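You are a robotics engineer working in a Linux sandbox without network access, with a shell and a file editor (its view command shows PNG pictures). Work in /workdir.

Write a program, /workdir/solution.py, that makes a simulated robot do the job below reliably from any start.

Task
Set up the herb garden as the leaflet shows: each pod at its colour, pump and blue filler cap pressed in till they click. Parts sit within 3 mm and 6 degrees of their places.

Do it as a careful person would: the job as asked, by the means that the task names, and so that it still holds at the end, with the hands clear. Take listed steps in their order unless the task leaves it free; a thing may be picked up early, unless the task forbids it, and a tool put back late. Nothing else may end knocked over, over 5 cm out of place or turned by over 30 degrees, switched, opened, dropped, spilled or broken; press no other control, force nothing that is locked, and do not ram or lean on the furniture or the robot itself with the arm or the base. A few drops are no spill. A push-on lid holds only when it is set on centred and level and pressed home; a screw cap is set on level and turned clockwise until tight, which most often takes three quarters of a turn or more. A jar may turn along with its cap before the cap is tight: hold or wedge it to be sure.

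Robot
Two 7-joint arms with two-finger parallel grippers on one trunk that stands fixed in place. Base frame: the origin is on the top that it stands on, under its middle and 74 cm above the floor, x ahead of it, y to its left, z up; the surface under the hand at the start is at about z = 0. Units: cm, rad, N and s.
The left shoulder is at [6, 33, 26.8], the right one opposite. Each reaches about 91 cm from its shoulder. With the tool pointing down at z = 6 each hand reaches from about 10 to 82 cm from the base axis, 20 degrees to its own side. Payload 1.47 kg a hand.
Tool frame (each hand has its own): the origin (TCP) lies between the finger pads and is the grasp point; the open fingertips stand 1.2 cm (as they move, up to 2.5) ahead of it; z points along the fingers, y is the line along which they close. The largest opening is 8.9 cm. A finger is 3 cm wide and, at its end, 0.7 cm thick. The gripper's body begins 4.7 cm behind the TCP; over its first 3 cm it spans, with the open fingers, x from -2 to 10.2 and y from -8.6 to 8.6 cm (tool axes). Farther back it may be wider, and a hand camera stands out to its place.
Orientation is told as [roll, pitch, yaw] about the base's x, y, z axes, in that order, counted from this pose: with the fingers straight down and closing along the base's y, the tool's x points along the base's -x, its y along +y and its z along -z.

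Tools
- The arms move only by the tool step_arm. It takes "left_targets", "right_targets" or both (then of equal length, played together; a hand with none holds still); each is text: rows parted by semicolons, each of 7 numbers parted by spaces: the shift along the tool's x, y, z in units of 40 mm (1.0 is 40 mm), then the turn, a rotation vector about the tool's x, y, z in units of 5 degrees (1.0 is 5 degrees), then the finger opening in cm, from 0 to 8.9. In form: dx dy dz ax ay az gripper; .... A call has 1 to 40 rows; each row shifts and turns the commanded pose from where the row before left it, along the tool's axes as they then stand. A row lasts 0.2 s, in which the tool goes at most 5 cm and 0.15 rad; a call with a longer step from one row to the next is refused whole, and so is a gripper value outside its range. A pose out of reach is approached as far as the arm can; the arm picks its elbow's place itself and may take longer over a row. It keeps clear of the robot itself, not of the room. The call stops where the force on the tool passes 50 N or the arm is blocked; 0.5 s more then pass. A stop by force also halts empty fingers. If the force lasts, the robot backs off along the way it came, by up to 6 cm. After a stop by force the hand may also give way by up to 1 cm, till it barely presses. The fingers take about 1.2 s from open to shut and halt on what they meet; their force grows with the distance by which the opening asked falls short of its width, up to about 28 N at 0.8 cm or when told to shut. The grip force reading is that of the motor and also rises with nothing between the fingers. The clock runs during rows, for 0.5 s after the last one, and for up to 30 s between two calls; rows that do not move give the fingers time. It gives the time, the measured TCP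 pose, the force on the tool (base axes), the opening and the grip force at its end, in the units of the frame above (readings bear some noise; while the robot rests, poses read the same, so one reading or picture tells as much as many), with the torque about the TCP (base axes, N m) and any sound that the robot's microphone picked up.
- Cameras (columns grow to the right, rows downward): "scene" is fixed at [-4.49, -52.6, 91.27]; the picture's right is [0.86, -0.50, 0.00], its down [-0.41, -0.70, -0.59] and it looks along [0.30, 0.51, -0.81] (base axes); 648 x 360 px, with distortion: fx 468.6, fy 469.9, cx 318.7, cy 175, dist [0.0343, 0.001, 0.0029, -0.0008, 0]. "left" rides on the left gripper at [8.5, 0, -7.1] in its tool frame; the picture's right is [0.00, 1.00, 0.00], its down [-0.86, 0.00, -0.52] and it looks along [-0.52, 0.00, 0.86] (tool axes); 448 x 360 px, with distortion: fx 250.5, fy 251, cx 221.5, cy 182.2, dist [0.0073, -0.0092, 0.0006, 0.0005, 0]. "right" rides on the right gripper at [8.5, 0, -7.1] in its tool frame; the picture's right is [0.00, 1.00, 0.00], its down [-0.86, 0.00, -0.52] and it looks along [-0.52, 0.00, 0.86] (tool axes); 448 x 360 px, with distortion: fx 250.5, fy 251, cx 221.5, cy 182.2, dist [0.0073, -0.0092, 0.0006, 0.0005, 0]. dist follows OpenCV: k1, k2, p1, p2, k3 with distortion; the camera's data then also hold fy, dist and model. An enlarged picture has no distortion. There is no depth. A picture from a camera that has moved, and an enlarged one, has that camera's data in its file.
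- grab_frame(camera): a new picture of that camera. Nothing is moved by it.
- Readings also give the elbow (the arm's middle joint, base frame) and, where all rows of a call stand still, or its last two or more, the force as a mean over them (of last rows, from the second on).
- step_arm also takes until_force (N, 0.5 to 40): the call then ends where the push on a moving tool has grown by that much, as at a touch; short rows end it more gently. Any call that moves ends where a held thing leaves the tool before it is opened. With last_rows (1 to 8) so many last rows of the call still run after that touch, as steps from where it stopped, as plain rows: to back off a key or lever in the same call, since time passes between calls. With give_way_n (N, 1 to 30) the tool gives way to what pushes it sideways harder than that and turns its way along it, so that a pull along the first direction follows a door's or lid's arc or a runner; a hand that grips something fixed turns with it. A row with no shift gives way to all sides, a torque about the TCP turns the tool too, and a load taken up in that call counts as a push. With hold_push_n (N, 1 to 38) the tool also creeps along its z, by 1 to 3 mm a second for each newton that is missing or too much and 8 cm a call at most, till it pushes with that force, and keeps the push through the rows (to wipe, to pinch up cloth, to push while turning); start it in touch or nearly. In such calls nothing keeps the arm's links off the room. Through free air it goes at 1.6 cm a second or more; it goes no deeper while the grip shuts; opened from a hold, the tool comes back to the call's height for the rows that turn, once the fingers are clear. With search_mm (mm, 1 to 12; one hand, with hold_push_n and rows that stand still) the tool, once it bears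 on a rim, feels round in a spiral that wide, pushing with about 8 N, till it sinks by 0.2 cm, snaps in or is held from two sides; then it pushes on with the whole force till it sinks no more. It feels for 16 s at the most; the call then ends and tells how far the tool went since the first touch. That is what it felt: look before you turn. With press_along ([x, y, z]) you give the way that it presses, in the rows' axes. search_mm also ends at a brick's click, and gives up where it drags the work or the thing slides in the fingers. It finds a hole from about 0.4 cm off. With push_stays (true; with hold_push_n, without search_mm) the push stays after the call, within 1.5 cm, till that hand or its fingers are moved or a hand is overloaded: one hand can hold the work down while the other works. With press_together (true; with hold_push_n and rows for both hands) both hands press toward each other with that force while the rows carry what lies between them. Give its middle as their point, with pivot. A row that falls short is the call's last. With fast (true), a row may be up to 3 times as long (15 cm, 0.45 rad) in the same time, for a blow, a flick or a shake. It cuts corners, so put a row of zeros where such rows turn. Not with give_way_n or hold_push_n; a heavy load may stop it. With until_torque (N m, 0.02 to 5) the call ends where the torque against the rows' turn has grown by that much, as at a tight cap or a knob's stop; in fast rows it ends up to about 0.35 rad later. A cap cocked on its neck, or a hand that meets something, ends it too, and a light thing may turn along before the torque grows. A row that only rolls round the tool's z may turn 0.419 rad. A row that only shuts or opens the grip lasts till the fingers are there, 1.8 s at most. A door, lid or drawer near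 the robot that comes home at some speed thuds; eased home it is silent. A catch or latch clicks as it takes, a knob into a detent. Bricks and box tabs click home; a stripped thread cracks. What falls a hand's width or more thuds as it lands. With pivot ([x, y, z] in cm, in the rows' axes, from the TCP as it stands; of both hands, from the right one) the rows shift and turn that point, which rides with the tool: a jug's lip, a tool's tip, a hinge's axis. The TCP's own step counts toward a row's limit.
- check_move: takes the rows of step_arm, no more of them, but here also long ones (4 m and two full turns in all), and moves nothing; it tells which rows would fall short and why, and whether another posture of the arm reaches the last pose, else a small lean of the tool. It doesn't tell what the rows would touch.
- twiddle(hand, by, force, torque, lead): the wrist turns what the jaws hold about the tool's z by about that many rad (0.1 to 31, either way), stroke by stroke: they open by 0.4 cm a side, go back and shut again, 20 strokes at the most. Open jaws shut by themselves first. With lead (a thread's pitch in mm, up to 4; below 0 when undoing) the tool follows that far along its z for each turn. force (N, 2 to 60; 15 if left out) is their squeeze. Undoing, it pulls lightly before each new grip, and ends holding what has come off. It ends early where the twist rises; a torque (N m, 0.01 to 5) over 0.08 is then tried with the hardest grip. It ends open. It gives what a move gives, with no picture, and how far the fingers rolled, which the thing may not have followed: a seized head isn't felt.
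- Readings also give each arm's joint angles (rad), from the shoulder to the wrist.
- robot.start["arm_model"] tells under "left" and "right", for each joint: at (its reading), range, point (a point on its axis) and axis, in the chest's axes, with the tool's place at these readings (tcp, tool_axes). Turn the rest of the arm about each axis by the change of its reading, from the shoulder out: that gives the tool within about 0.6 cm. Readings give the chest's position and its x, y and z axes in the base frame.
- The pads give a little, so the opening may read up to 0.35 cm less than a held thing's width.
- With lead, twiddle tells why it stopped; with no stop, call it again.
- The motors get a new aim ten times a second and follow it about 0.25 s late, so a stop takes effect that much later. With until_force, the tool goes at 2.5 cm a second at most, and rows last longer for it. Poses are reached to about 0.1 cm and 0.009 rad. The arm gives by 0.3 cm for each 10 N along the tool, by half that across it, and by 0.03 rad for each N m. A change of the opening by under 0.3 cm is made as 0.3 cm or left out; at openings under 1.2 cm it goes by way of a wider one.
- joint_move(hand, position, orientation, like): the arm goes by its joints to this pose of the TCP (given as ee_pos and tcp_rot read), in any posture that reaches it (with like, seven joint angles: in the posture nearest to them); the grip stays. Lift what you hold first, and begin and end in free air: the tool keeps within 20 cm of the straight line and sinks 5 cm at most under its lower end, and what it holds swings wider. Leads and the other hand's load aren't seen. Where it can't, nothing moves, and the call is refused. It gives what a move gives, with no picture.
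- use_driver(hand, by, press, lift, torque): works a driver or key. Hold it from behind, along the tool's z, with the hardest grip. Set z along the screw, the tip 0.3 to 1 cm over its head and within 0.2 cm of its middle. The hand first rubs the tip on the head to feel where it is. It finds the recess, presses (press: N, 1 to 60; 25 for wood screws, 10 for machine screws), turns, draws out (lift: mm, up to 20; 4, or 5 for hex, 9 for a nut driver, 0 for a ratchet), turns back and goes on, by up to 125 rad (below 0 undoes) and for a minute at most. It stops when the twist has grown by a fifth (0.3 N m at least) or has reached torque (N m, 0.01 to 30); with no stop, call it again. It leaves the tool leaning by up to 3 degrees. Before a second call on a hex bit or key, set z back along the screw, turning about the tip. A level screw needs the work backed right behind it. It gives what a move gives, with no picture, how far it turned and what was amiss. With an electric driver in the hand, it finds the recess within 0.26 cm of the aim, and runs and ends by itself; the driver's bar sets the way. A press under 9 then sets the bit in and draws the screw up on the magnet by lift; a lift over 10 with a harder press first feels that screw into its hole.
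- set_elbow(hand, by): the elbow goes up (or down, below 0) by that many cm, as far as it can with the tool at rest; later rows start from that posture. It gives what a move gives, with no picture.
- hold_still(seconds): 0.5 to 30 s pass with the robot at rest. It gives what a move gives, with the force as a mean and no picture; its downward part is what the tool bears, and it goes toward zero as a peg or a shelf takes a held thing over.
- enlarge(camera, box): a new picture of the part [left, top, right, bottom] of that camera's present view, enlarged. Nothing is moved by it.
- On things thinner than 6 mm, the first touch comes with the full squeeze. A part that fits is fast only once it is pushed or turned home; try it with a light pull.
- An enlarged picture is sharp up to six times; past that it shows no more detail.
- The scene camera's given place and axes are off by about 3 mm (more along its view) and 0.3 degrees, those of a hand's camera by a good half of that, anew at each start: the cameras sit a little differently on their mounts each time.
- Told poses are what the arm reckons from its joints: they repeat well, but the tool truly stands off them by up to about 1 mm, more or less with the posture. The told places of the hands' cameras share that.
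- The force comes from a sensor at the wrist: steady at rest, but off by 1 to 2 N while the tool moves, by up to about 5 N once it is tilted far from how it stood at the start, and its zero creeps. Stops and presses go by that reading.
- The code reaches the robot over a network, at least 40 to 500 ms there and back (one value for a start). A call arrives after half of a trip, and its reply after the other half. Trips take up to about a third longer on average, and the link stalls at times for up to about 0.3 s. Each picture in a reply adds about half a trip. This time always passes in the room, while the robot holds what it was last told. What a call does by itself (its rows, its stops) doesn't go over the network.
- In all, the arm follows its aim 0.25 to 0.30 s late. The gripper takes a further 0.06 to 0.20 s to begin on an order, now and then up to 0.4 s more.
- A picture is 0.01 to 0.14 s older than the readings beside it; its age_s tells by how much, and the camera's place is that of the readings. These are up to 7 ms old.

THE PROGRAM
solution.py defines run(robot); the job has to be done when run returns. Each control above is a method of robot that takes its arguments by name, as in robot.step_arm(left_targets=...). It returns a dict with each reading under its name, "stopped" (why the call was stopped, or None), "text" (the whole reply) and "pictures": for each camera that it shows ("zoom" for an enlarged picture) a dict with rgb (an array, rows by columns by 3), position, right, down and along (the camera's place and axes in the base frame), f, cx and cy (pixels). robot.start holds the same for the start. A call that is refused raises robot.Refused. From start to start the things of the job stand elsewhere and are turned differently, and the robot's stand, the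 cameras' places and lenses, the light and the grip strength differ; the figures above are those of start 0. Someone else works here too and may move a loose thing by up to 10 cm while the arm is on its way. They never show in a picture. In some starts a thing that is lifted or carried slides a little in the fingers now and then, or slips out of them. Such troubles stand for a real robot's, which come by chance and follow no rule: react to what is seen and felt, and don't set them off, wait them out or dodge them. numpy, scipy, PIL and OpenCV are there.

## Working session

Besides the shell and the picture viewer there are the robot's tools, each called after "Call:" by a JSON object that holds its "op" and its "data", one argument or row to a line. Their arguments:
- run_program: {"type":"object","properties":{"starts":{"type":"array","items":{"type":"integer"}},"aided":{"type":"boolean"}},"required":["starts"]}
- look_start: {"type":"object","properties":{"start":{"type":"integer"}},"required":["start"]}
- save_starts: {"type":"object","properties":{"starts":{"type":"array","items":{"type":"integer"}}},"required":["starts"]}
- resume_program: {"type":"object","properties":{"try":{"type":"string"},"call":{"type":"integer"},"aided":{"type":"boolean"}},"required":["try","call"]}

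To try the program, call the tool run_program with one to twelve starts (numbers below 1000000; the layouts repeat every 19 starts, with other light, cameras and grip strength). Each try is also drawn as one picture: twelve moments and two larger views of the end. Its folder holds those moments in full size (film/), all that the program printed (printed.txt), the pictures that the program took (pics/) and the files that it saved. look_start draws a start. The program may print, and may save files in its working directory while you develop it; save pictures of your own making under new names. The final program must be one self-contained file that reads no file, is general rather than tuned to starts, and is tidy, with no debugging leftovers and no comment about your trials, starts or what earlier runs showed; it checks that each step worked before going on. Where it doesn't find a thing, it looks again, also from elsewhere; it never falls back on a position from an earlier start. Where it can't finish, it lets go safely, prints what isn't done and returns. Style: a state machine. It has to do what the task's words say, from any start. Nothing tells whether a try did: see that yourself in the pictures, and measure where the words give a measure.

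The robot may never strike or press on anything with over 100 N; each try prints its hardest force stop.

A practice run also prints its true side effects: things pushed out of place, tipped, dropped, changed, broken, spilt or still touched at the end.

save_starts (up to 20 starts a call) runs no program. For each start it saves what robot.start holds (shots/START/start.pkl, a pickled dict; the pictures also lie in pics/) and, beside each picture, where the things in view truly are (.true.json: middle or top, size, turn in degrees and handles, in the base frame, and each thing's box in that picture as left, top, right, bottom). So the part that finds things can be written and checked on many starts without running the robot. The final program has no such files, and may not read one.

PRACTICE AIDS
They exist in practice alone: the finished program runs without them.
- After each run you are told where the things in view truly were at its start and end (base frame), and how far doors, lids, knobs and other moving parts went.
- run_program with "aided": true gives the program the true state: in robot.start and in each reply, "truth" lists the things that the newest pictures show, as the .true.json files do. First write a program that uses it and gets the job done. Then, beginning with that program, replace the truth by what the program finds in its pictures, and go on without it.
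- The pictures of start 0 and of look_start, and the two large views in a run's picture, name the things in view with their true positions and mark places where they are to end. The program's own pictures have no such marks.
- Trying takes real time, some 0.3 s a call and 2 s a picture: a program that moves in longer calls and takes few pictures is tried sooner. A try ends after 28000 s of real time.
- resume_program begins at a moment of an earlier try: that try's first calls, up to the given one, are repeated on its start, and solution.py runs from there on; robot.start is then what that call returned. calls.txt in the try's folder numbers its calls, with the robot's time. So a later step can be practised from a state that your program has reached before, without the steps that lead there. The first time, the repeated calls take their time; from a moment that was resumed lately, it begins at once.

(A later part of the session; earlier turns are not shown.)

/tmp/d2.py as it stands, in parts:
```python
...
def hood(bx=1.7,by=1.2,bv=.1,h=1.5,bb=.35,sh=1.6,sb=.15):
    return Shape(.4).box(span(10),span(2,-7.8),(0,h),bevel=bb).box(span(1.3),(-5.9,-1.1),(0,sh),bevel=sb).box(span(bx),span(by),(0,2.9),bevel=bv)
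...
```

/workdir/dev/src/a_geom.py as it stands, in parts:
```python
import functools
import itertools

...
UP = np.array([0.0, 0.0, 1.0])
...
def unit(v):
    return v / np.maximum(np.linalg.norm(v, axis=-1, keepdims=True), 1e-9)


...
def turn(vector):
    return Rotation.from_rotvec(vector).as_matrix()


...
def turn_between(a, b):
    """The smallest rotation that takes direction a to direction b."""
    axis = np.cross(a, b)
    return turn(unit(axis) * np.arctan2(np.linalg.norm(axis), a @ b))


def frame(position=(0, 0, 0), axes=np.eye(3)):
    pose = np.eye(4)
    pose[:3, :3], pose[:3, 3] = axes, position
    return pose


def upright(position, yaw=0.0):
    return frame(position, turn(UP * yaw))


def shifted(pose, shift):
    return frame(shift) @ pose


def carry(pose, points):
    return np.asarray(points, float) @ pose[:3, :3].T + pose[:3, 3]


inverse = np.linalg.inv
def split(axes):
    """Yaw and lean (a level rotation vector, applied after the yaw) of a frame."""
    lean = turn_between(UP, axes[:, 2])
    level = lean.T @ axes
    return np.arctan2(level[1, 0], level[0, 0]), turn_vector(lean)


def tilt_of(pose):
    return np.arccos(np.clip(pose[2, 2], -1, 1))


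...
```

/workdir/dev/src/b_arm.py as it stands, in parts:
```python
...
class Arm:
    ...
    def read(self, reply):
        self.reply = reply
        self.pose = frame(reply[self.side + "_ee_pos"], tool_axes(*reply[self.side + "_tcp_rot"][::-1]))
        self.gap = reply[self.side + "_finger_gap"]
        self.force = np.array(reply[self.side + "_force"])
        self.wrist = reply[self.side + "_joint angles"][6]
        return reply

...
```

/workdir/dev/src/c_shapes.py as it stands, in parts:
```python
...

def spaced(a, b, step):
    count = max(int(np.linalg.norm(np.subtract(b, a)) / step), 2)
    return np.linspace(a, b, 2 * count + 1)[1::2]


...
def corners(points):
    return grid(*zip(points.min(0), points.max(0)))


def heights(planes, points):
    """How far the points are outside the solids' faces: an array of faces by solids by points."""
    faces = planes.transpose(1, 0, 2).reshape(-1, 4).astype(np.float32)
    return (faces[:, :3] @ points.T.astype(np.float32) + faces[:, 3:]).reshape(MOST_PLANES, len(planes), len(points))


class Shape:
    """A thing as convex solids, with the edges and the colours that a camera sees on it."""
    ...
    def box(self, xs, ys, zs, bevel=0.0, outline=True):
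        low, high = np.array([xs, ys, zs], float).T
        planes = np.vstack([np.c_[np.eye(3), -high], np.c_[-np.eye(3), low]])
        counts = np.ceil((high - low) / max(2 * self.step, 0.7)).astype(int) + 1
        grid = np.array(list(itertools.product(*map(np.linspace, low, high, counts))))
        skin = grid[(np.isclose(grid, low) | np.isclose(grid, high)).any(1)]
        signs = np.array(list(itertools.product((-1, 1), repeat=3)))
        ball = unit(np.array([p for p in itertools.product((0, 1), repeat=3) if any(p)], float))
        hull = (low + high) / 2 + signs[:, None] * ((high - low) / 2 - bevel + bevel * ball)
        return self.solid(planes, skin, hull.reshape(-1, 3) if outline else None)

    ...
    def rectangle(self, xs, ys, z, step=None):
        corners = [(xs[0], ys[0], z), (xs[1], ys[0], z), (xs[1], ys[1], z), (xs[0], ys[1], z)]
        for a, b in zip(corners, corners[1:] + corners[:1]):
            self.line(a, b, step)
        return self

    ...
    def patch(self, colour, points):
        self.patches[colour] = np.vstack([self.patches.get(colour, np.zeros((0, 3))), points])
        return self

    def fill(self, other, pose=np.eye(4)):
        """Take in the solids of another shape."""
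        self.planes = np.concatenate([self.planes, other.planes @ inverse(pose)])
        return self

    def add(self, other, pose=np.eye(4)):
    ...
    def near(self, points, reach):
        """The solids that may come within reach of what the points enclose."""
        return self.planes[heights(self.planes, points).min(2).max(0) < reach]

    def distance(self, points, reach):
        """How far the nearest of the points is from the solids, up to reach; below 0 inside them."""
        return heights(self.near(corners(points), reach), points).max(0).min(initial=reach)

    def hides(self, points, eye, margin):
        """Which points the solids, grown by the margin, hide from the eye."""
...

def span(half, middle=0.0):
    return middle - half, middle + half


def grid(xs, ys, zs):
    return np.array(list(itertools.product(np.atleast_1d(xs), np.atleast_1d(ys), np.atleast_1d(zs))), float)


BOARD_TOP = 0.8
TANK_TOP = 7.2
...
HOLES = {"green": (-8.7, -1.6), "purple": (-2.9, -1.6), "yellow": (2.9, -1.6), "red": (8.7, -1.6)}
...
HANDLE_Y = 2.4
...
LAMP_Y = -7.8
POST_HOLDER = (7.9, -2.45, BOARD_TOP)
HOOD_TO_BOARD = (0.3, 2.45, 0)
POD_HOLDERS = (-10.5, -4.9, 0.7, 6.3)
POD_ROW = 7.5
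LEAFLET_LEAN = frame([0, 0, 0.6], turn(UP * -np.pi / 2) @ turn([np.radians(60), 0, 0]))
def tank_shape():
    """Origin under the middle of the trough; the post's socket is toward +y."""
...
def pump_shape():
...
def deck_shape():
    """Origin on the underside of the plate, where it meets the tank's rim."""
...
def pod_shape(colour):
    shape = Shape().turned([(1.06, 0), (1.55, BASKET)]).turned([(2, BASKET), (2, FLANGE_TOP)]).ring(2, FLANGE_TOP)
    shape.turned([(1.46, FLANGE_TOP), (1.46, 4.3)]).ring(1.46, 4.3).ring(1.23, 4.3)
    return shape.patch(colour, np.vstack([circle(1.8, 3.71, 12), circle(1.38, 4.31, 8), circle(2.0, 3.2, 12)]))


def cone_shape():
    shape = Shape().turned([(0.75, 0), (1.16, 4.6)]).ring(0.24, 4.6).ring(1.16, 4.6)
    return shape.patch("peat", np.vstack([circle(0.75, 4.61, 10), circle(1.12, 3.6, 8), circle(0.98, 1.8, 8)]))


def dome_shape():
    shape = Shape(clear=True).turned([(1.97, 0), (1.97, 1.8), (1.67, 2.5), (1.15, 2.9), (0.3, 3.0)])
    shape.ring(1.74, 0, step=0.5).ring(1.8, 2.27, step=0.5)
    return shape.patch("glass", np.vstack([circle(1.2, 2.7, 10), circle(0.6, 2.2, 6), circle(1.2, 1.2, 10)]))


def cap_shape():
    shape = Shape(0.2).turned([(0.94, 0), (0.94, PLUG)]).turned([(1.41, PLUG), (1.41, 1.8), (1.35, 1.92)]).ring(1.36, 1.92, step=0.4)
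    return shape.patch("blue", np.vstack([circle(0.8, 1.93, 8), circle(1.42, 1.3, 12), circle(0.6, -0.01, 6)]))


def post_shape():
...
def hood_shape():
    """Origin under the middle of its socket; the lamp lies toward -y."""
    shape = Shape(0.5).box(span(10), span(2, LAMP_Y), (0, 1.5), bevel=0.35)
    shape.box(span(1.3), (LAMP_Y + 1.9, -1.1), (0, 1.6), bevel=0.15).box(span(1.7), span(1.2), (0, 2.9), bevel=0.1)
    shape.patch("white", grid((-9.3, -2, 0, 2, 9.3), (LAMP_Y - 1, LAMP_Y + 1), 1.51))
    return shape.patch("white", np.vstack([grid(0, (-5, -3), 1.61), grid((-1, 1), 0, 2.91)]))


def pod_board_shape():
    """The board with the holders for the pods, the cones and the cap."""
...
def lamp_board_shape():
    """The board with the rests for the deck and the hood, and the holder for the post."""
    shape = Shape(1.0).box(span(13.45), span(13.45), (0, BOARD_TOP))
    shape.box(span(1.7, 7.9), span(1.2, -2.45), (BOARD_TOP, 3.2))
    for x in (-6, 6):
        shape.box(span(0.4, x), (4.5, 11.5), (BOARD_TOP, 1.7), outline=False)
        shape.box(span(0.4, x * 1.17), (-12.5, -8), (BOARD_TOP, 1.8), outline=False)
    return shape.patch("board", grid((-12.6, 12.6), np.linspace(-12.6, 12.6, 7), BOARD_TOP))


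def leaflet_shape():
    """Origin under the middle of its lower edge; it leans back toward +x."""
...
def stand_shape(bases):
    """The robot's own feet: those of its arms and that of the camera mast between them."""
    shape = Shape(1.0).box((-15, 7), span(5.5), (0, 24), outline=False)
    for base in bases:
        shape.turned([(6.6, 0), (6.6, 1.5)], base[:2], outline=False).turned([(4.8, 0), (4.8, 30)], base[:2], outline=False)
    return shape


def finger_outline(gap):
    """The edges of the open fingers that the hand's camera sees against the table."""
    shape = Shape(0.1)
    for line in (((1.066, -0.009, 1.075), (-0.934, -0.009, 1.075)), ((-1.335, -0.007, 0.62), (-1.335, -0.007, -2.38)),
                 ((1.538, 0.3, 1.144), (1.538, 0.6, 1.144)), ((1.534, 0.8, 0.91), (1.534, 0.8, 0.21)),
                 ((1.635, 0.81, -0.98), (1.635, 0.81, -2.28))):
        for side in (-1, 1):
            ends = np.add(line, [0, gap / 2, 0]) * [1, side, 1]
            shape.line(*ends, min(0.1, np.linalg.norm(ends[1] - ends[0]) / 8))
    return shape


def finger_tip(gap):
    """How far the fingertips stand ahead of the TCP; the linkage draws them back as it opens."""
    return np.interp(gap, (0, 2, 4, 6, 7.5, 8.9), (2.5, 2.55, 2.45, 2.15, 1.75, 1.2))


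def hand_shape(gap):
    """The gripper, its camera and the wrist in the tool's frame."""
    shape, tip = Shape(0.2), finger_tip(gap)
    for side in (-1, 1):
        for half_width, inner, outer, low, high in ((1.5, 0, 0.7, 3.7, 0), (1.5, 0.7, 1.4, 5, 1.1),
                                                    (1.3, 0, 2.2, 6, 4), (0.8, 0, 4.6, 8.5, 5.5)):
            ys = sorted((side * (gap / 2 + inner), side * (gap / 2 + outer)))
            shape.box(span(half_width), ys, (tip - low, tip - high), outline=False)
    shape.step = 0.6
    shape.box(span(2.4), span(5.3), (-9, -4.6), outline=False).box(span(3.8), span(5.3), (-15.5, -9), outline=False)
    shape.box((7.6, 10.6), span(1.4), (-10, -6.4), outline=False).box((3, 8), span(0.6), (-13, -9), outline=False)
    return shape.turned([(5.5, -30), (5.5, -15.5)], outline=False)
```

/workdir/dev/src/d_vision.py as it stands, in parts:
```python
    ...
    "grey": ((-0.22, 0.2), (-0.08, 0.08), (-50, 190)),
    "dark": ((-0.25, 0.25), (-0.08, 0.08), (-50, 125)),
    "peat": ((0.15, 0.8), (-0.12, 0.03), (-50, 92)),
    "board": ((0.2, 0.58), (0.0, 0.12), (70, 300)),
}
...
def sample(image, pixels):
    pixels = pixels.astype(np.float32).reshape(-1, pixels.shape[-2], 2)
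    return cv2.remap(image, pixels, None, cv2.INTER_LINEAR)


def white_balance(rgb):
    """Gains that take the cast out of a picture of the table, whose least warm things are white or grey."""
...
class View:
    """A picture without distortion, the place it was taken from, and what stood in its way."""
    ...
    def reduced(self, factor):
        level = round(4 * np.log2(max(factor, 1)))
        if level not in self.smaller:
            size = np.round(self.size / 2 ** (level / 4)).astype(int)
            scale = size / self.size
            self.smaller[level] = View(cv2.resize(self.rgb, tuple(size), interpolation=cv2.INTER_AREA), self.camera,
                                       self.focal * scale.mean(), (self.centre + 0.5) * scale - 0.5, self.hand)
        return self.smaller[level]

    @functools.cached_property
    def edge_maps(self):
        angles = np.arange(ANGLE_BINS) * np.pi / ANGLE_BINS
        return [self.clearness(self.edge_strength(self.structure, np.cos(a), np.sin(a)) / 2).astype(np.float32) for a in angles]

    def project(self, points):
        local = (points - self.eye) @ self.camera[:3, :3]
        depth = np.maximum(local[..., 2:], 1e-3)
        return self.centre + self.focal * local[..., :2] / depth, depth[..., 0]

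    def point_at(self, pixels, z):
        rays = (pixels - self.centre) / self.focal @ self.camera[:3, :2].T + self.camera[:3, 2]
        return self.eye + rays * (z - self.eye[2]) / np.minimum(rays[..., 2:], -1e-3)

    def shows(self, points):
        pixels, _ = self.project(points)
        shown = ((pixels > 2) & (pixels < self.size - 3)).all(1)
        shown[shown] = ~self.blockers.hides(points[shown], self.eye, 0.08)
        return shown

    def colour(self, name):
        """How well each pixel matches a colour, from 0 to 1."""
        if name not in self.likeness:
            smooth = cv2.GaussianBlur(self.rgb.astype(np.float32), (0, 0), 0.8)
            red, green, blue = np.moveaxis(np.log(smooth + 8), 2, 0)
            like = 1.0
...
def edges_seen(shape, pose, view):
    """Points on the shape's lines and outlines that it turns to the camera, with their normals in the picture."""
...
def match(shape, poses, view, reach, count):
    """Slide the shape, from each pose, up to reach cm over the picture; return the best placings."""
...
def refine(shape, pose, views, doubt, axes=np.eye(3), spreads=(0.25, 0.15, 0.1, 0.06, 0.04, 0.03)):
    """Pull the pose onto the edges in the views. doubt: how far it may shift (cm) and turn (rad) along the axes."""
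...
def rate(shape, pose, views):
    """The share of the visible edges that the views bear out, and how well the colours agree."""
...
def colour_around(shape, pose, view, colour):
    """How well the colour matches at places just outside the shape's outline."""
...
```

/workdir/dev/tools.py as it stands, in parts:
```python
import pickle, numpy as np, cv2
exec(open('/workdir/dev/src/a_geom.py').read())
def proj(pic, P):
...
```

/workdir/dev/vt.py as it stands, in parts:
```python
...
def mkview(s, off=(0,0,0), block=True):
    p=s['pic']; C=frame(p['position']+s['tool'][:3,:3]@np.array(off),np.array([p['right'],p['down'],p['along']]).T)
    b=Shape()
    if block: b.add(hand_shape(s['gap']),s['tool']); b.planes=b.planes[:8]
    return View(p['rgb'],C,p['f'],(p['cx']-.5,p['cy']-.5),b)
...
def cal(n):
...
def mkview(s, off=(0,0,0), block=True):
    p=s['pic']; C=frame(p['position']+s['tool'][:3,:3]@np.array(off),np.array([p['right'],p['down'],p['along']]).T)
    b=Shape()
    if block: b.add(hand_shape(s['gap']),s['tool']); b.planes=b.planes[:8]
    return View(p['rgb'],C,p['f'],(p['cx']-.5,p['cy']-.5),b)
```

View /tmp/a.png

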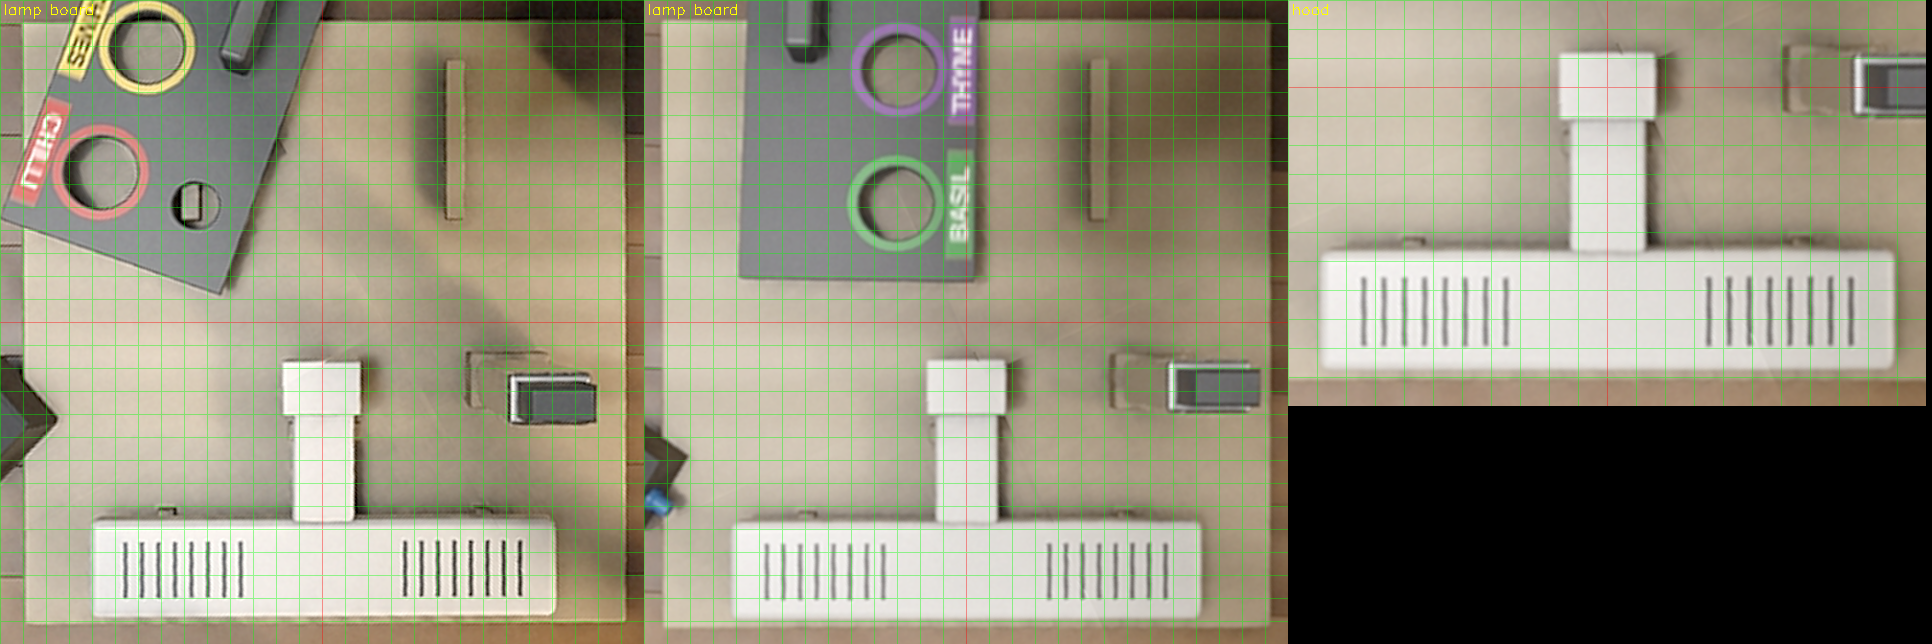

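```bash
cd /workdir/dev; python - <<'E'
s=open('src/c_shapes.py').read()
s=s.replace("POST_HOLDER = (7.9, -2.45, BOARD_TOP)\nHOOD_TO_BOARD = (0.3, 2.45, 0)","POST_HOLDER = (8.1, -2.5, BOARD_TOP)\nHOOD_TO_BOARD = (0, 2.8, 0)")
s=s.replace("shape.box(span(1.7, 7.9), span(1.2, -2.45), (BOARD_TOP, 3.2))","shape.box(span(1.7, POST_HOLDER[0]), span(1.2, POST_HOLDER[1]), (BOARD_TOP, 3.2))")
s=s.replace("for x in (-6, 6):","for x in (-5.8, 5.8):").replace("(-12.5, -8), (BOARD_TOP, 1.8)","(-13, -8.2), (BOARD_TOP, 1.5)")
s=s.replace('''    shape.patch("white", grid((-9.3, -2, 0, 2, 9.3)''','''    for x in np.multiply.outer((-1, 1), np.add.outer(3.5 + 0.7 * np.arange(8), (-0.1, 0.1))).ravel():
        shape.line((x, LAMP_Y - 1.2, 1.5), (x, LAMP_Y + 1.2, 1.5), 1.2)
    shape.rectangle(span(1.65), span(1.15), 2.9, 0.4)
    shape.patch("white", grid((-9.3, -2, 0, 2, 9.3)''')
s=s.replace('''    def distance(self, points, reach):
        """How far the nearest of the points is from the solids, up to reach; below 0 inside them."""
        return heights(self.near(corners(points), reach), points).max(0).min(initial=reach)
''','''    def distances(self, points, reach):
        """How near the points come to each solid that is within reach; below 0 inside it."""
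        gaps = heights(self.near(corners(points), reach), points).max(0).min(1)
        return gaps[gaps < reach]
''')
s=s.replace("counts = np.ceil((high - low) / max(2 * self.step, 0.7)).astype(int) + 1","counts = np.ceil((high - low) / (2.5 * self.step)).astype(int) + 1")
s=s.replace('''        grid = np.array(list(itertools.product(*map(np.linspace, low, high, counts))))
        skin = grid[(np.isclose(grid, low) | np.isclose(grid, high)).any(1)]
''','''        points = grid(*map(np.linspace, low, high, counts))
        skin = points[(np.isclose(points, low) | np.isclose(points, high)).any(1)]
''')
old=s[s.index("def hand_shape"):]
new='''@functools.cache
def fingers_shape(gap):
    shape, tip = Shape(0.2), finger_tip(gap)
    for side in (-1, 1):
        for half_width, inner, outer, low, high in ((1.5, 0, 0.7, 3.7, 0), (1.5, 0.7, 1.4, 5, 1.1),
                                                    (1.3, 0, 2.2, 6, 4), (0.8, 0, 4.6, 8.5, 5.5)):
            ys = sorted((side * (gap / 2 + inner), side * (gap / 2 + outer)))
            shape.box(span(half_width), ys, (tip - low, tip - high), outline=False)
    return shape


@functools.cache
def hand_skin(gap):
    """Points on the fingers, the gripper's body, its camera and the wrist, in the tool's frame."""
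    body = Shape(0.45).box(span(2.7), span(5.6), (-9, -4.4)).box(span(4.1), span(5.6), (-15.5, -8.7))
    body.box((7.2, 11), span(1.8), (-10, -6)).box((3, 8), span(1), (-13, -8.6)).turned([(5.8, -30), (5.8, -15.5)])
    return np.vstack([fingers_shape(gap).skin, body.skin])
'''
s=s.replace(old,new)
s=s.replace('''def grid(xs, ys, zs):
    return np.array(list(itertools.product(np.atleast_1d(xs), np.atleast_1d(ys), np.atleast_1d(zs))), float)


''','').replace('''def span(half, middle=0.0):
    return middle - half, middle + half


''','').replace('''def spaced(a, b, step):''','''def span(half, middle=0.0):
    return middle - half, middle + half


def grid(xs, ys, zs):
    return np.stack(np.meshgrid(xs, ys, zs, indexing="ij"), 3).reshape(-1, 3).astype(float)


def spaced(a, b, step):''')
s=s.replace('''    shape = Shape(0.1)
    for line in (((1.066''','''    shape = Shape(0.1)
    shape.skin = pivot[None]
    for line in (((1.066''').replace("def finger_outline(gap):","def finger_outline(gap, pivot):")
open('src/c_shapes.py','w').write(s)
s=open('src/d_vision.py').read()
s=s.replace('''        shown[shown] = ~self.blockers.hides(points[shown], self.eye, 0.08)
''','''        nearer = points[shown] + 0.4 * unit(self.eye - points[shown])
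        shown[shown] = ~self.blockers.hides(nearer, self.eye, 0.06)
''')
s=s.replace('''    "board": (''','''    "table": ((0.17, 0.8), (-0.03, 0.08), (15, 230)),
    "board": (''').replace('''    "dark": ((-0.25, 0.25), (-0.08, 0.08), (-50, 125)),\n''','')
s+='''

def share_shown(shape, pose, view):
    return view.shows(edges_seen(shape, pose, view)[0]).mean()


def camera_of(picture):
    axes = np.array([picture["right"], picture["down"], picture["along"]], float).T
    return frame(picture["position"], Rotation.from_matrix(axes).as_matrix())


class Eye:
    """A hand's camera. Its first wide view tells it how it sits on the hand and what is white."""

    def __init__(self, arm):
        picture = arm.robot.start["pictures"][arm.side]
        self.arm, self.gains = arm, None
        self.mount = self.told_mount = inverse(arm.pose) @ camera_of(picture)
        self.focal, self.centre = picture["f"], np.array([picture["cx"], picture["cy"]])
        self.size = np.array(picture["rgb"].shape[1::-1])

    def enlarge(self, low, high):
        box = [int(v) for v in (*low, *high)]
        picture = self.arm.robot.enlarge(camera=self.arm.side, box=box)["pictures"]["zoom"]
        self.arm.pose = camera_of(picture) @ inverse(self.told_mount)
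        return picture["rgb"].astype(np.float32), picture["f"], np.array([picture["cx"], picture["cy"]]) - 0.5

    def view(self, rgb, focal, centre):
        fingers = Shape().fill(fingers_shape(round(self.arm.gap, 1)), self.arm.pose)
        return View(np.clip(rgb * self.gains, 0, 255).astype(np.uint8), self.arm.pose @ self.mount, focal, centre, fingers)

    def close_view(self, points, margin):
        """An enlarged view of the points, with a margin in cm around them."""
        local = carry(inverse(self.arm.pose @ self.mount), points)
        depth = np.maximum(local[:, 2:], 4)
        low = np.maximum((self.centre + self.focal * (local[:, :2] - margin) / depth).min(0), 0)
        high = np.minimum((self.centre + self.focal * (local[:, :2] + margin) / depth).max(0), self.size)
        half = self.size / 2 * np.clip(((high - low) / self.size).max(), 0.2, 1)
        middle = np.clip((low + high) / 2, half, self.size - half)
        return self.view(*self.enlarge(middle - half, middle + half))

    def wide_view(self):
        """The whole field at twice the sharpness, put together from its four quarters."""
        focal, centre, tile = 2 * self.focal, 2 * self.centre, self.size // 2 + 4
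        whole = np.zeros((*2 * self.size[::-1], 3), np.float32)
        for corner in itertools.product(*zip((0, 0), self.size - tile)):
            rgb, tile_focal, tile_centre = self.enlarge(corner, corner + tile)
            scale, part = focal / tile_focal, np.zeros_like(whole)
            cv2.warpAffine(rgb + 1, np.c_[scale * np.eye(2), centre - scale * tile_centre], tuple(2 * self.size), part,
                           cv2.INTER_CUBIC, cv2.BORDER_TRANSPARENT)
            shared = (part[..., 0] > 0) & (whole[..., 0] > 0)
            if shared.any():
                part *= whole[shared].sum(0) / part[shared].sum(0)
            whole = np.where(part > 0, part, whole)
        if self.gains is None:
            self.gains = white_balance(whole)
            self.take_bearings(self.view(whole, focal, centre))
        return self.view(whole, focal, centre)

    def take_bearings(self, view):
        view.blockers = Shape()
        seen = refine(finger_outline(self.arm.gap, self.mount[:3, 3]), self.arm.pose, [view],
                      (0.12, 0.12, 0.3, 0.003, 0.003, 0.003), view.camera[:3, :3], (0.25, 0.15, 0.08, 0.04, 0.02))
        self.mount = inverse(seen) @ view.camera
'''
open('src/d_vision.py','w').write(s)
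s=open('src/a_geom.py').read().replace("import functools\n","import enum\nimport functools\nimport heapq\n")
s+='''

def apart(a, b):
    """The distance and the angle between two poses."""
    return np.linalg.norm(a[:3, 3] - b[:3, 3]), np.arccos(np.clip(((a[:3, :3] * b[:3, :3]).sum() - 1) / 2, -1, 1))


def levelled(pose):
    return upright(pose[:3, 3], split(pose[:3, :3])[0])
'''
open('src/a_geom.py','w').write(s)
s=open('vt.py').read()
s=s.replace("if block: b.add(hand_shape(s['gap']),s['tool']); b.planes=b.planes[:8]","if block: b.fill(fingers_shape(round(s['gap'],1)),s['tool'])")
open('vt.py','w').write(s)
E
cat > src/e_things.py <<'E'


# ---------------------------------------------------------------- the things and where they are

SURE = 0.3
LIKELY = 0.17


class Thing:
    """Something on the table: how it looks, how it may rest, and where it was last seen."""

    def __init__(self, name, shape, cues, rests=(), falls=(), turns=1, perch=0.0, hold=None):
        """cues: colours, with the sizes of their spots. rests, falls: the tilts (degrees about x and y) at which
        it may be found as laid out and after a fall. turns: in how many ways it looks alike, 0 if it is round.
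        perch: about how high it is propped up. hold: the middle of the pads' contact, how far the fingertips
        reach past that, and its widths along y and x."""
        self.name, self.shape, self.cues, self.turns, self.perch, self.hold = name, shape, cues, turns, perch, hold
        self.rests, self.falls = ([Rotation.from_euler("xy", angles, degrees=True).as_matrix() for angles in group]
                                  for group in ([(0, 0), *rests], falls))
        self.middle = (shape.skin.min(0) + shape.skin.max(0)) / 2
        self.radius = np.linalg.norm(shape.skin - self.middle, axis=1).max()
        self.pose, self.placed, self.upset, self.not_at = None, False, False, []

    def centre(self):
        return carry(self.pose, self.middle)

    def box(self):
        return carry(self.pose, corners(self.shape.skin))

    def attitudes(self):
        """The ways it may be turned at rest."""
        count = int(2 * np.pi * self.radius / max(1.2 * self.shape.step, 0.8))
        for rest in self.rests + self.falls * self.upset:
            alike = 1 if abs(rest[2, 2]) < 0.999 else self.turns or count
            for yaw in np.arange(0, count / alike) * 2 * np.pi / count:
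                yield turn(UP * yaw) @ rest

    def resting(self, axes, view, pixel, floor):
        """The pose in which it rests on the floor with its upper part at the pixel."""
        levels = (self.shape.skin - self.middle) @ axes[2]
        z = floor + self.perch - levels.min()
        middle = view.point_at(pixel, z + 0.6 * levels.max())
        return frame([*middle[:2], z] - axes @ self.middle, axes)

    def turned(self, pose, axes):
        """The pose, turned about the thing's middle."""
        middle = carry(pose, self.middle)
        return frame(middle, axes) @ shifted(pose, -middle)

    def oddness(self, pose):
        """How far (rad) a pose is from every way in which the thing can rest."""
        return min(abs(tilt_of(pose) - tilt_of(rest)) for rest in self.rests + self.falls)

    def doubt(self, level=False):
        """How far a fit may take it from a rough pose."""
        lean = 0.001 if level or not self.perch else 0.2 / max(self.radius - 3, 1)
        return 0.5, 0.5, 0.5 if self.perch else 0.02, lean, lean, 0.15

    def merit(self, pose, views):
        """How well the views bear out the thing at this pose, from 0 to 1."""
        edges, colours = rate(self.shape, pose, views)
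        alike = np.concatenate([colour_around(self.shape, pose, view, next(iter(self.cues))) for view in views])
        return edges * (0.3 + 0.7 * colours) * (1 - 0.6 * alike.sum() / max(len(alike), 1))

    def fit(self, poses, views):
        """The best of the fits from the poses, with its merit."""
        spreads = (0.6, 0.3, 0.15, 0.07) if self.radius > 10 else (0.3, 0.15, 0.07)
        fits = [refine(self.shape, pose, views, self.doubt(), spreads=spreads) for pose in poses]
        merits = [self.merit(pose, views) * np.interp(self.oddness(pose), (0.3, 0.6), (1, 0.6)) for pose in fits]
        return best(zip(merits, fits))

    def settle(self, pose, views):
        """Take the closest fit near the pose; what is nearly upright stands upright."""
        pose = refine(self.shape, pose, views, self.doubt(), spreads=(0.1, 0.06, 0.04))
        if tilt_of(pose) < 0.3 / self.radius:
            pose = self.turned(pose, turn_between(pose[:3, 2], UP))
            pose = refine(self.shape, pose, views, self.doubt(level=True), spreads=(0.1, 0.06, 0.04))
        self.pose = pose

    def candidates(self, view, pixels, floor):
        """Poses in which it may be resting at the pixels, the likeliest first."""
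        found = []
        for pixel in pixels:
            poses = [self.resting(axes, view, pixel, floor) for axes in self.attitudes()]
            poses = match(self.shape, poses, view, 0.9 * self.radius, 3)
            if self.radius > 6:
                swings = [turn(UP * shift / self.radius) for shift in np.arange(-1.5, 1.6, 0.5)]
                poses = [match(self.shape, [self.turned(pose, swing) for swing in swings], view, 3, 1)[0]
                         for pose in [*poses[:2], poses[0] @ upright((0, 0, 0), np.pi)]]
            found.append(self.fit(poses, [view]))
        return [pose for _, pose in sorted(found, key=lambda pair: -pair[0])]


def best(pairs):
    return max(pairs, key=lambda pair: pair[0], default=(0, None))


def on_table(points):
    return (points[..., 0] > 2) & (points[..., 0] < 75) & (np.abs(points[..., 1]) < 68)


def spots(view, colour, size, z):
    """Pixels where the colour stands out over about size cm in free places at height z, the clearest first."""
    small = view.reduced(size / 8 * view.focal / (view.eye[2] - z))
    like = small.colour(colour).copy()
    rows, columns = np.nonzero(like > 0.05)
    points = small.point_at(np.c_[columns, rows], z)
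    like[rows, columns] *= on_table(points) & view.shows(points)
    like = cv2.GaussianBlur(like, (0, 0), 2.5) - 0.9 * cv2.GaussianBlur(like, (0, 0), 7)
    rows, columns = np.nonzero((like >= cv2.dilate(like, np.ones((7, 7)))) & (like > 0.05))
    order = np.argsort(-like[rows, columns])[:4 if size > 6 else 5]
    return view.project(small.point_at(np.c_[columns, rows][order], z))[0]


def leaflet_poses(views):
    """The leaflet faces the robot from behind the work: white above its lower edge, table before and beside it."""
    sheet = carry(LEAFLET_LEAN, grid(np.linspace(-20, 20, 11), (0.5, 8.8), 0))
    around = np.vstack([grid(-1, np.linspace(-20, 20, 11), 0), carry(LEAFLET_LEAN, grid((-22, 22), (1, 4, 7, 10), 0))])
    places, found = grid(np.arange(36, 72, 0.7), np.arange(-36, 36, 1.0), 0), []
    for yaw in np.arange(-0.5, 0.5, 0.04):
        score = 0
        for view in views:
            for points, sign in ((sheet, 1), (around, -1)):
                pixels, _ = view.project(places[:, None] + points @ turn(UP * yaw).T)
                score = score + sign * sample(view.colour("white"), pixels).mean(1)
        found.append((score.max(), upright(places[score.argmax()], yaw)))
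    return [pose for _, pose in sorted(found, key=lambda pair: -pair[0])[:3]]


class World:
    """Everything on the table, as far as it has been seen."""

    def __init__(self, bases):
        self.stand = stand_shape(bases)
        self.table = Shape(50).box((-50, 150), span(150), (-10, 0))
        self.leaflet = Thing("leaflet", leaflet_shape(), {"white": 0})
        self.tank = Thing("tank", tank_shape(), {"white": 14})
        self.pod_board = Thing("pod board", pod_board_shape(), {"board": 22})
        self.lamp_board = Thing("lamp board", lamp_board_shape(), {"board": 22})
        self.deck = Thing("deck", deck_shape(), {"grey": 12}, perch=1.0, hold=((0, HANDLE_Y, 1.7), 0.8, (1.2,)))
        self.hood = Thing("hood", hood_shape(), {"white": 9}, perch=1.2, hold=((0, 0, 2.3), 0.45, (2.4,)))
        self.post = Thing("post", post_shape(), {"grey": 4}, [], [(90, 0), (0, 90)], 2, 0.6, ((0, 0, 9.8), 1.2, (1.8, 2.8)))
        self.pump = Thing("pump", pump_shape(), {"grey": 4.5, "blue": 1.2}, [(90, 0), (76, 0), (104, 0), (90, 14), (90, -14)],
                          [(0, 90)], 2, 0.6, ((0, 0, 2.6), 0.6, (2.8, 4.0)))
        self.cap = Thing("cap", cap_shape(), {"blue": 2.8}, [(45, 0), (90, 0)], [(180, 0)], 0, 0.5, ((0, 0, 1.35), 0.45, (2.8,)))
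        self.pods = [Thing(colour + " pod", pod_shape(colour), {colour: 4}, [], [(72, 0), (180, 0)], 0, 0.7,
                           ((0, 0, 3.3), 0.3, (4.0,))) for colour in HOLES]
        self.cones = [Thing("cone", cone_shape(), {"peat": 2.6}, [], [(85, 0), (180, 0)], 0, 0.7, ((0, 0, 4.0), 0.5, (2.3,)))
                      for _ in HOLES]
        self.domes = [Thing("dome", dome_shape(), {"glass": 4}, [(17, 0)], [(90, 0), (180, 0)], 0, 0.6, ((0, 0, 1.3), 0.6, (3.95,)))
                      for _ in HOLES]
        self.things = [self.tank, self.leaflet, self.deck, self.hood, self.lamp_board, *self.pods, self.pod_board,
                       self.cap, self.pump, self.post, *self.cones, *self.domes]
        self.tank.placed = True

    def around(self, *but):
        """All known solids but those of the given things."""
        shape = Shape().fill(self.stand)
        for thing in self.things:
            if thing.pose is not None and thing not in but:
                shape.fill(thing.shape, thing.pose)
        return shape

    def obstacles(self, *but):
        return self.around(*but).fill(self.table)

    def block(self, views, *but):
        others = self.around(*but)
        for view in views:
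            view.blockers = Shape().fill(others).fill(view.hand)

    def hints(self, thing, views):
        """Where a thing is to be expected from those that it holds or is held by."""
        if thing is self.leaflet:
            return leaflet_poses(views)
        if thing is self.post and self.lamp_board.pose is not None:
            return [self.lamp_board.pose @ frame(POST_HOLDER)]
        if thing is self.lamp_board and self.hood.pose is not None:
            return [upright(carry(self.hood.pose, HOOD_TO_BOARD) * [1, 1, 0], split(self.hood.pose[:3, :3])[0])]
        if thing is self.pod_board:
            pairs = [(x, pod.centre()) for x, pod in zip(POD_HOLDERS, self.pods) if pod.pose is not None]
            return [upright(a * [1, 1, 0], np.arctan2(*(b - a)[1::-1])) @ frame([-x, -POD_ROW, 0])
                    for (x, a), (_, b) in itertools.combinations(pairs, 2)]
        return []

    def plausible(self, thing, pose, views):
        """How far to trust a find: it has to be well in view, to rest on something and to take no other's room."""
        if any(np.linalg.norm((carry(pose, thing.middle) - place)[:2]) < 1.5 for place in thing.not_at):
            return 0.0
        shown = min(1.0, max(share_shown(thing.shape, pose, view) for view in views) / 0.6)
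        if thing.hold is None or thing.placed:
            return shown if thing is not self.leaflet else 1.0
        skin = carry(pose, thing.shape.skin)
        supported = -1.0 < skin[:, 2].min() < 2.0 or len(self.around(thing).distances(skin, 0.8))
        crowded = len(self.around(thing, self.pod_board, self.lamp_board).distances(carry(pose, [thing.middle]), 0))
        return shown * (1.0 if supported and not crowded else 0.4)

    def search(self, thing, views, floors=(0.0,), hints=(), ignore=()):
        """The likeliest pose of the thing in the views, with its merit."""
        self.block(views, thing, *ignore)
        hints = [*hints, *self.hints(thing, views)]
        hints += [match(thing.shape, [pose], view, 1.5, 1)[0] for pose in hints[:1] for view in views]
        score, pose = thing.fit(hints, views)
        found = [(1.3 * score, pose)] if hints else []
        for view, floor in itertools.product(views, floors):
            self.block([view], thing, self.pod_board, *ignore)
            pixels = [pixel for colour, size in thing.cues.items() if size
                      for pixel in spots(view, colour, size, floor + thing.perch + 1.5)]
            self.block([view], thing, *ignore)
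            found += [thing.fit([pose], views) for pose in thing.candidates(view, pixels, floor)[:2]]
        return best((score * self.plausible(thing, pose, views), pose) for score, pose in found)

    def floors(self, thing):
        return (0.0, TANK_TOP) if thing.upset and self.deck.placed else (0.0,)

    def missing(self):
        return [thing for thing in self.things if thing.pose is None]

    def find_missing(self, views, least):
        for thing in self.missing():
            score, pose = self.search(thing, views, self.floors(thing))
            if score > least:
                thing.pose = pose

    def confirm(self, thing, views):
        """Fit the thing near where it was taken to be; tell whether it is there."""
        self.block(views, thing)
        score, pose = thing.fit([thing.pose, *match(thing.shape, [thing.pose], views[-1], 1.0, 1)], views)
        if score > SURE:
            thing.settle(pose, views)
        return score > SURE

    def garden(self):
        """The tank with what has been put on it, and the one of these things by which it is best seen."""
        return [thing for thing in self.things if thing.placed], self.deck if self.deck.placed else self.tank

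    def move_garden(self, anchor, pose):
        motion = upright([*pose[:2, 3], anchor.pose[2, 3]], split(pose[:3, :3])[0]) @ inverse(levelled(anchor.pose))
        for thing in self.garden()[0]:
            thing.pose = motion @ thing.pose

    def follow_garden(self, view, anchor):
        """Correct the garden's place by one of its things; tell whether the view bears it out."""
        self.block([view], anchor)
        doubt = (0.3, 0.3, 0.02, 0.001, 0.001, 0.02)
        fits = [refine(anchor.shape, pose, [view], doubt) for pose in (anchor.pose, *match(anchor.shape, [anchor.pose], view, 1.5, 1))]
        score, pose = best((anchor.merit(pose, [view]) * weight, pose) for pose, weight in zip(fits, (1.1, 1.0)))
        if score > SURE:
            self.move_garden(anchor, pose)
        return score > SURE

    def find_garden(self, view):
        """Find the garden anywhere in the view; tell whether it is there."""
        things, anchor = self.garden()
        score, pose = self.search(anchor, [view], [anchor.pose[2, 3] - anchor.perch - 0.7 * (anchor is self.deck)],
                                  [anchor.pose], things)
        if score > LIKELY:
            self.move_garden(anchor, pose)
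        return score > LIKELY and self.follow_garden(view, anchor)
E
cat > /tmp/f2.py <<'E'
exec(open('/workdir/dev/vt.py').read())
import sys
for n in eval(sys.argv[1]):
    D=cal(n); V=[mkview(D[t]) for t in('board','tank','tray')]; W=World([np.array([6,33.]),np.array([6,-33.])]); t0=time.time(); out=[]; res={}
    for k,t in enumerate(W.things):
        m,p=W.search(t,V)
        if p is None: out.append(t.name+' NONE'); continue
        t.pose=p
        key={'leaflet':'zz','lamp board':'zz','pod board':'zz'}.get(t.name,t.name.split()[0])
        tr=[x for x in D['truth'] if key in x['name']]; e=''
        if tr:
            err=min(np.linalg.norm((t.centre()-x['centre'])[:2]) for x in tr)
            if err>0.7: e='!%.1f'%err
        if t.name=='pump' and t.centre()[1]<30 or t.name=='cap' and t.centre()[1]>-20: e='!%s'%t.centre()
        if e or m<.33: out.append('%s %.2f%s%s'%(t.name[:5],m,' t%.0f'%np.degrees(tilt_of(t.pose)) if tilt_of(t.pose)>.1 else '',e))
    print(n,'%.0fs'%(time.time()-t0),' | '.join(out),flush=True)
    pickle.dump([t.pose for t in W.things],open(f'/tmp/W{n}.pkl','wb'))
E
export OMP_NUM_THREADS=1 OPENBLAS_NUM_THREADS=1; python /tmp/f2.py "range(19,29)" > /tmp/l1 2>&1 & python /tmp/f2.py "range(29,38)" >/tmp/l2 2>&1; wait; cat /tmp/l1 /tmp/l2
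```

```text
19 22s dome 0.33 t16 | dome 0.30 t12
20 22s purpl 0.31 t10
21 23s 
22 21s 
23 20s 
24 20s 
25 19s pump 0.31 t85 | dome 0.32 | dome 0.32
26 19s 
27 20s lamp  0.29
28 20s dome 0.48 t31!54.3
29 22s 
30 21s 
31 22s dome 0.30 t15 | dome 0.29 t20
32 22s 
33 20s 
34 21s 
35 20s dome 0.32 t9
36 20s pump 0.18![ 31.92 -33.25   2.6 ] | dome 0.33 | dome 0.31 | dome 0.30
37 20s 
```

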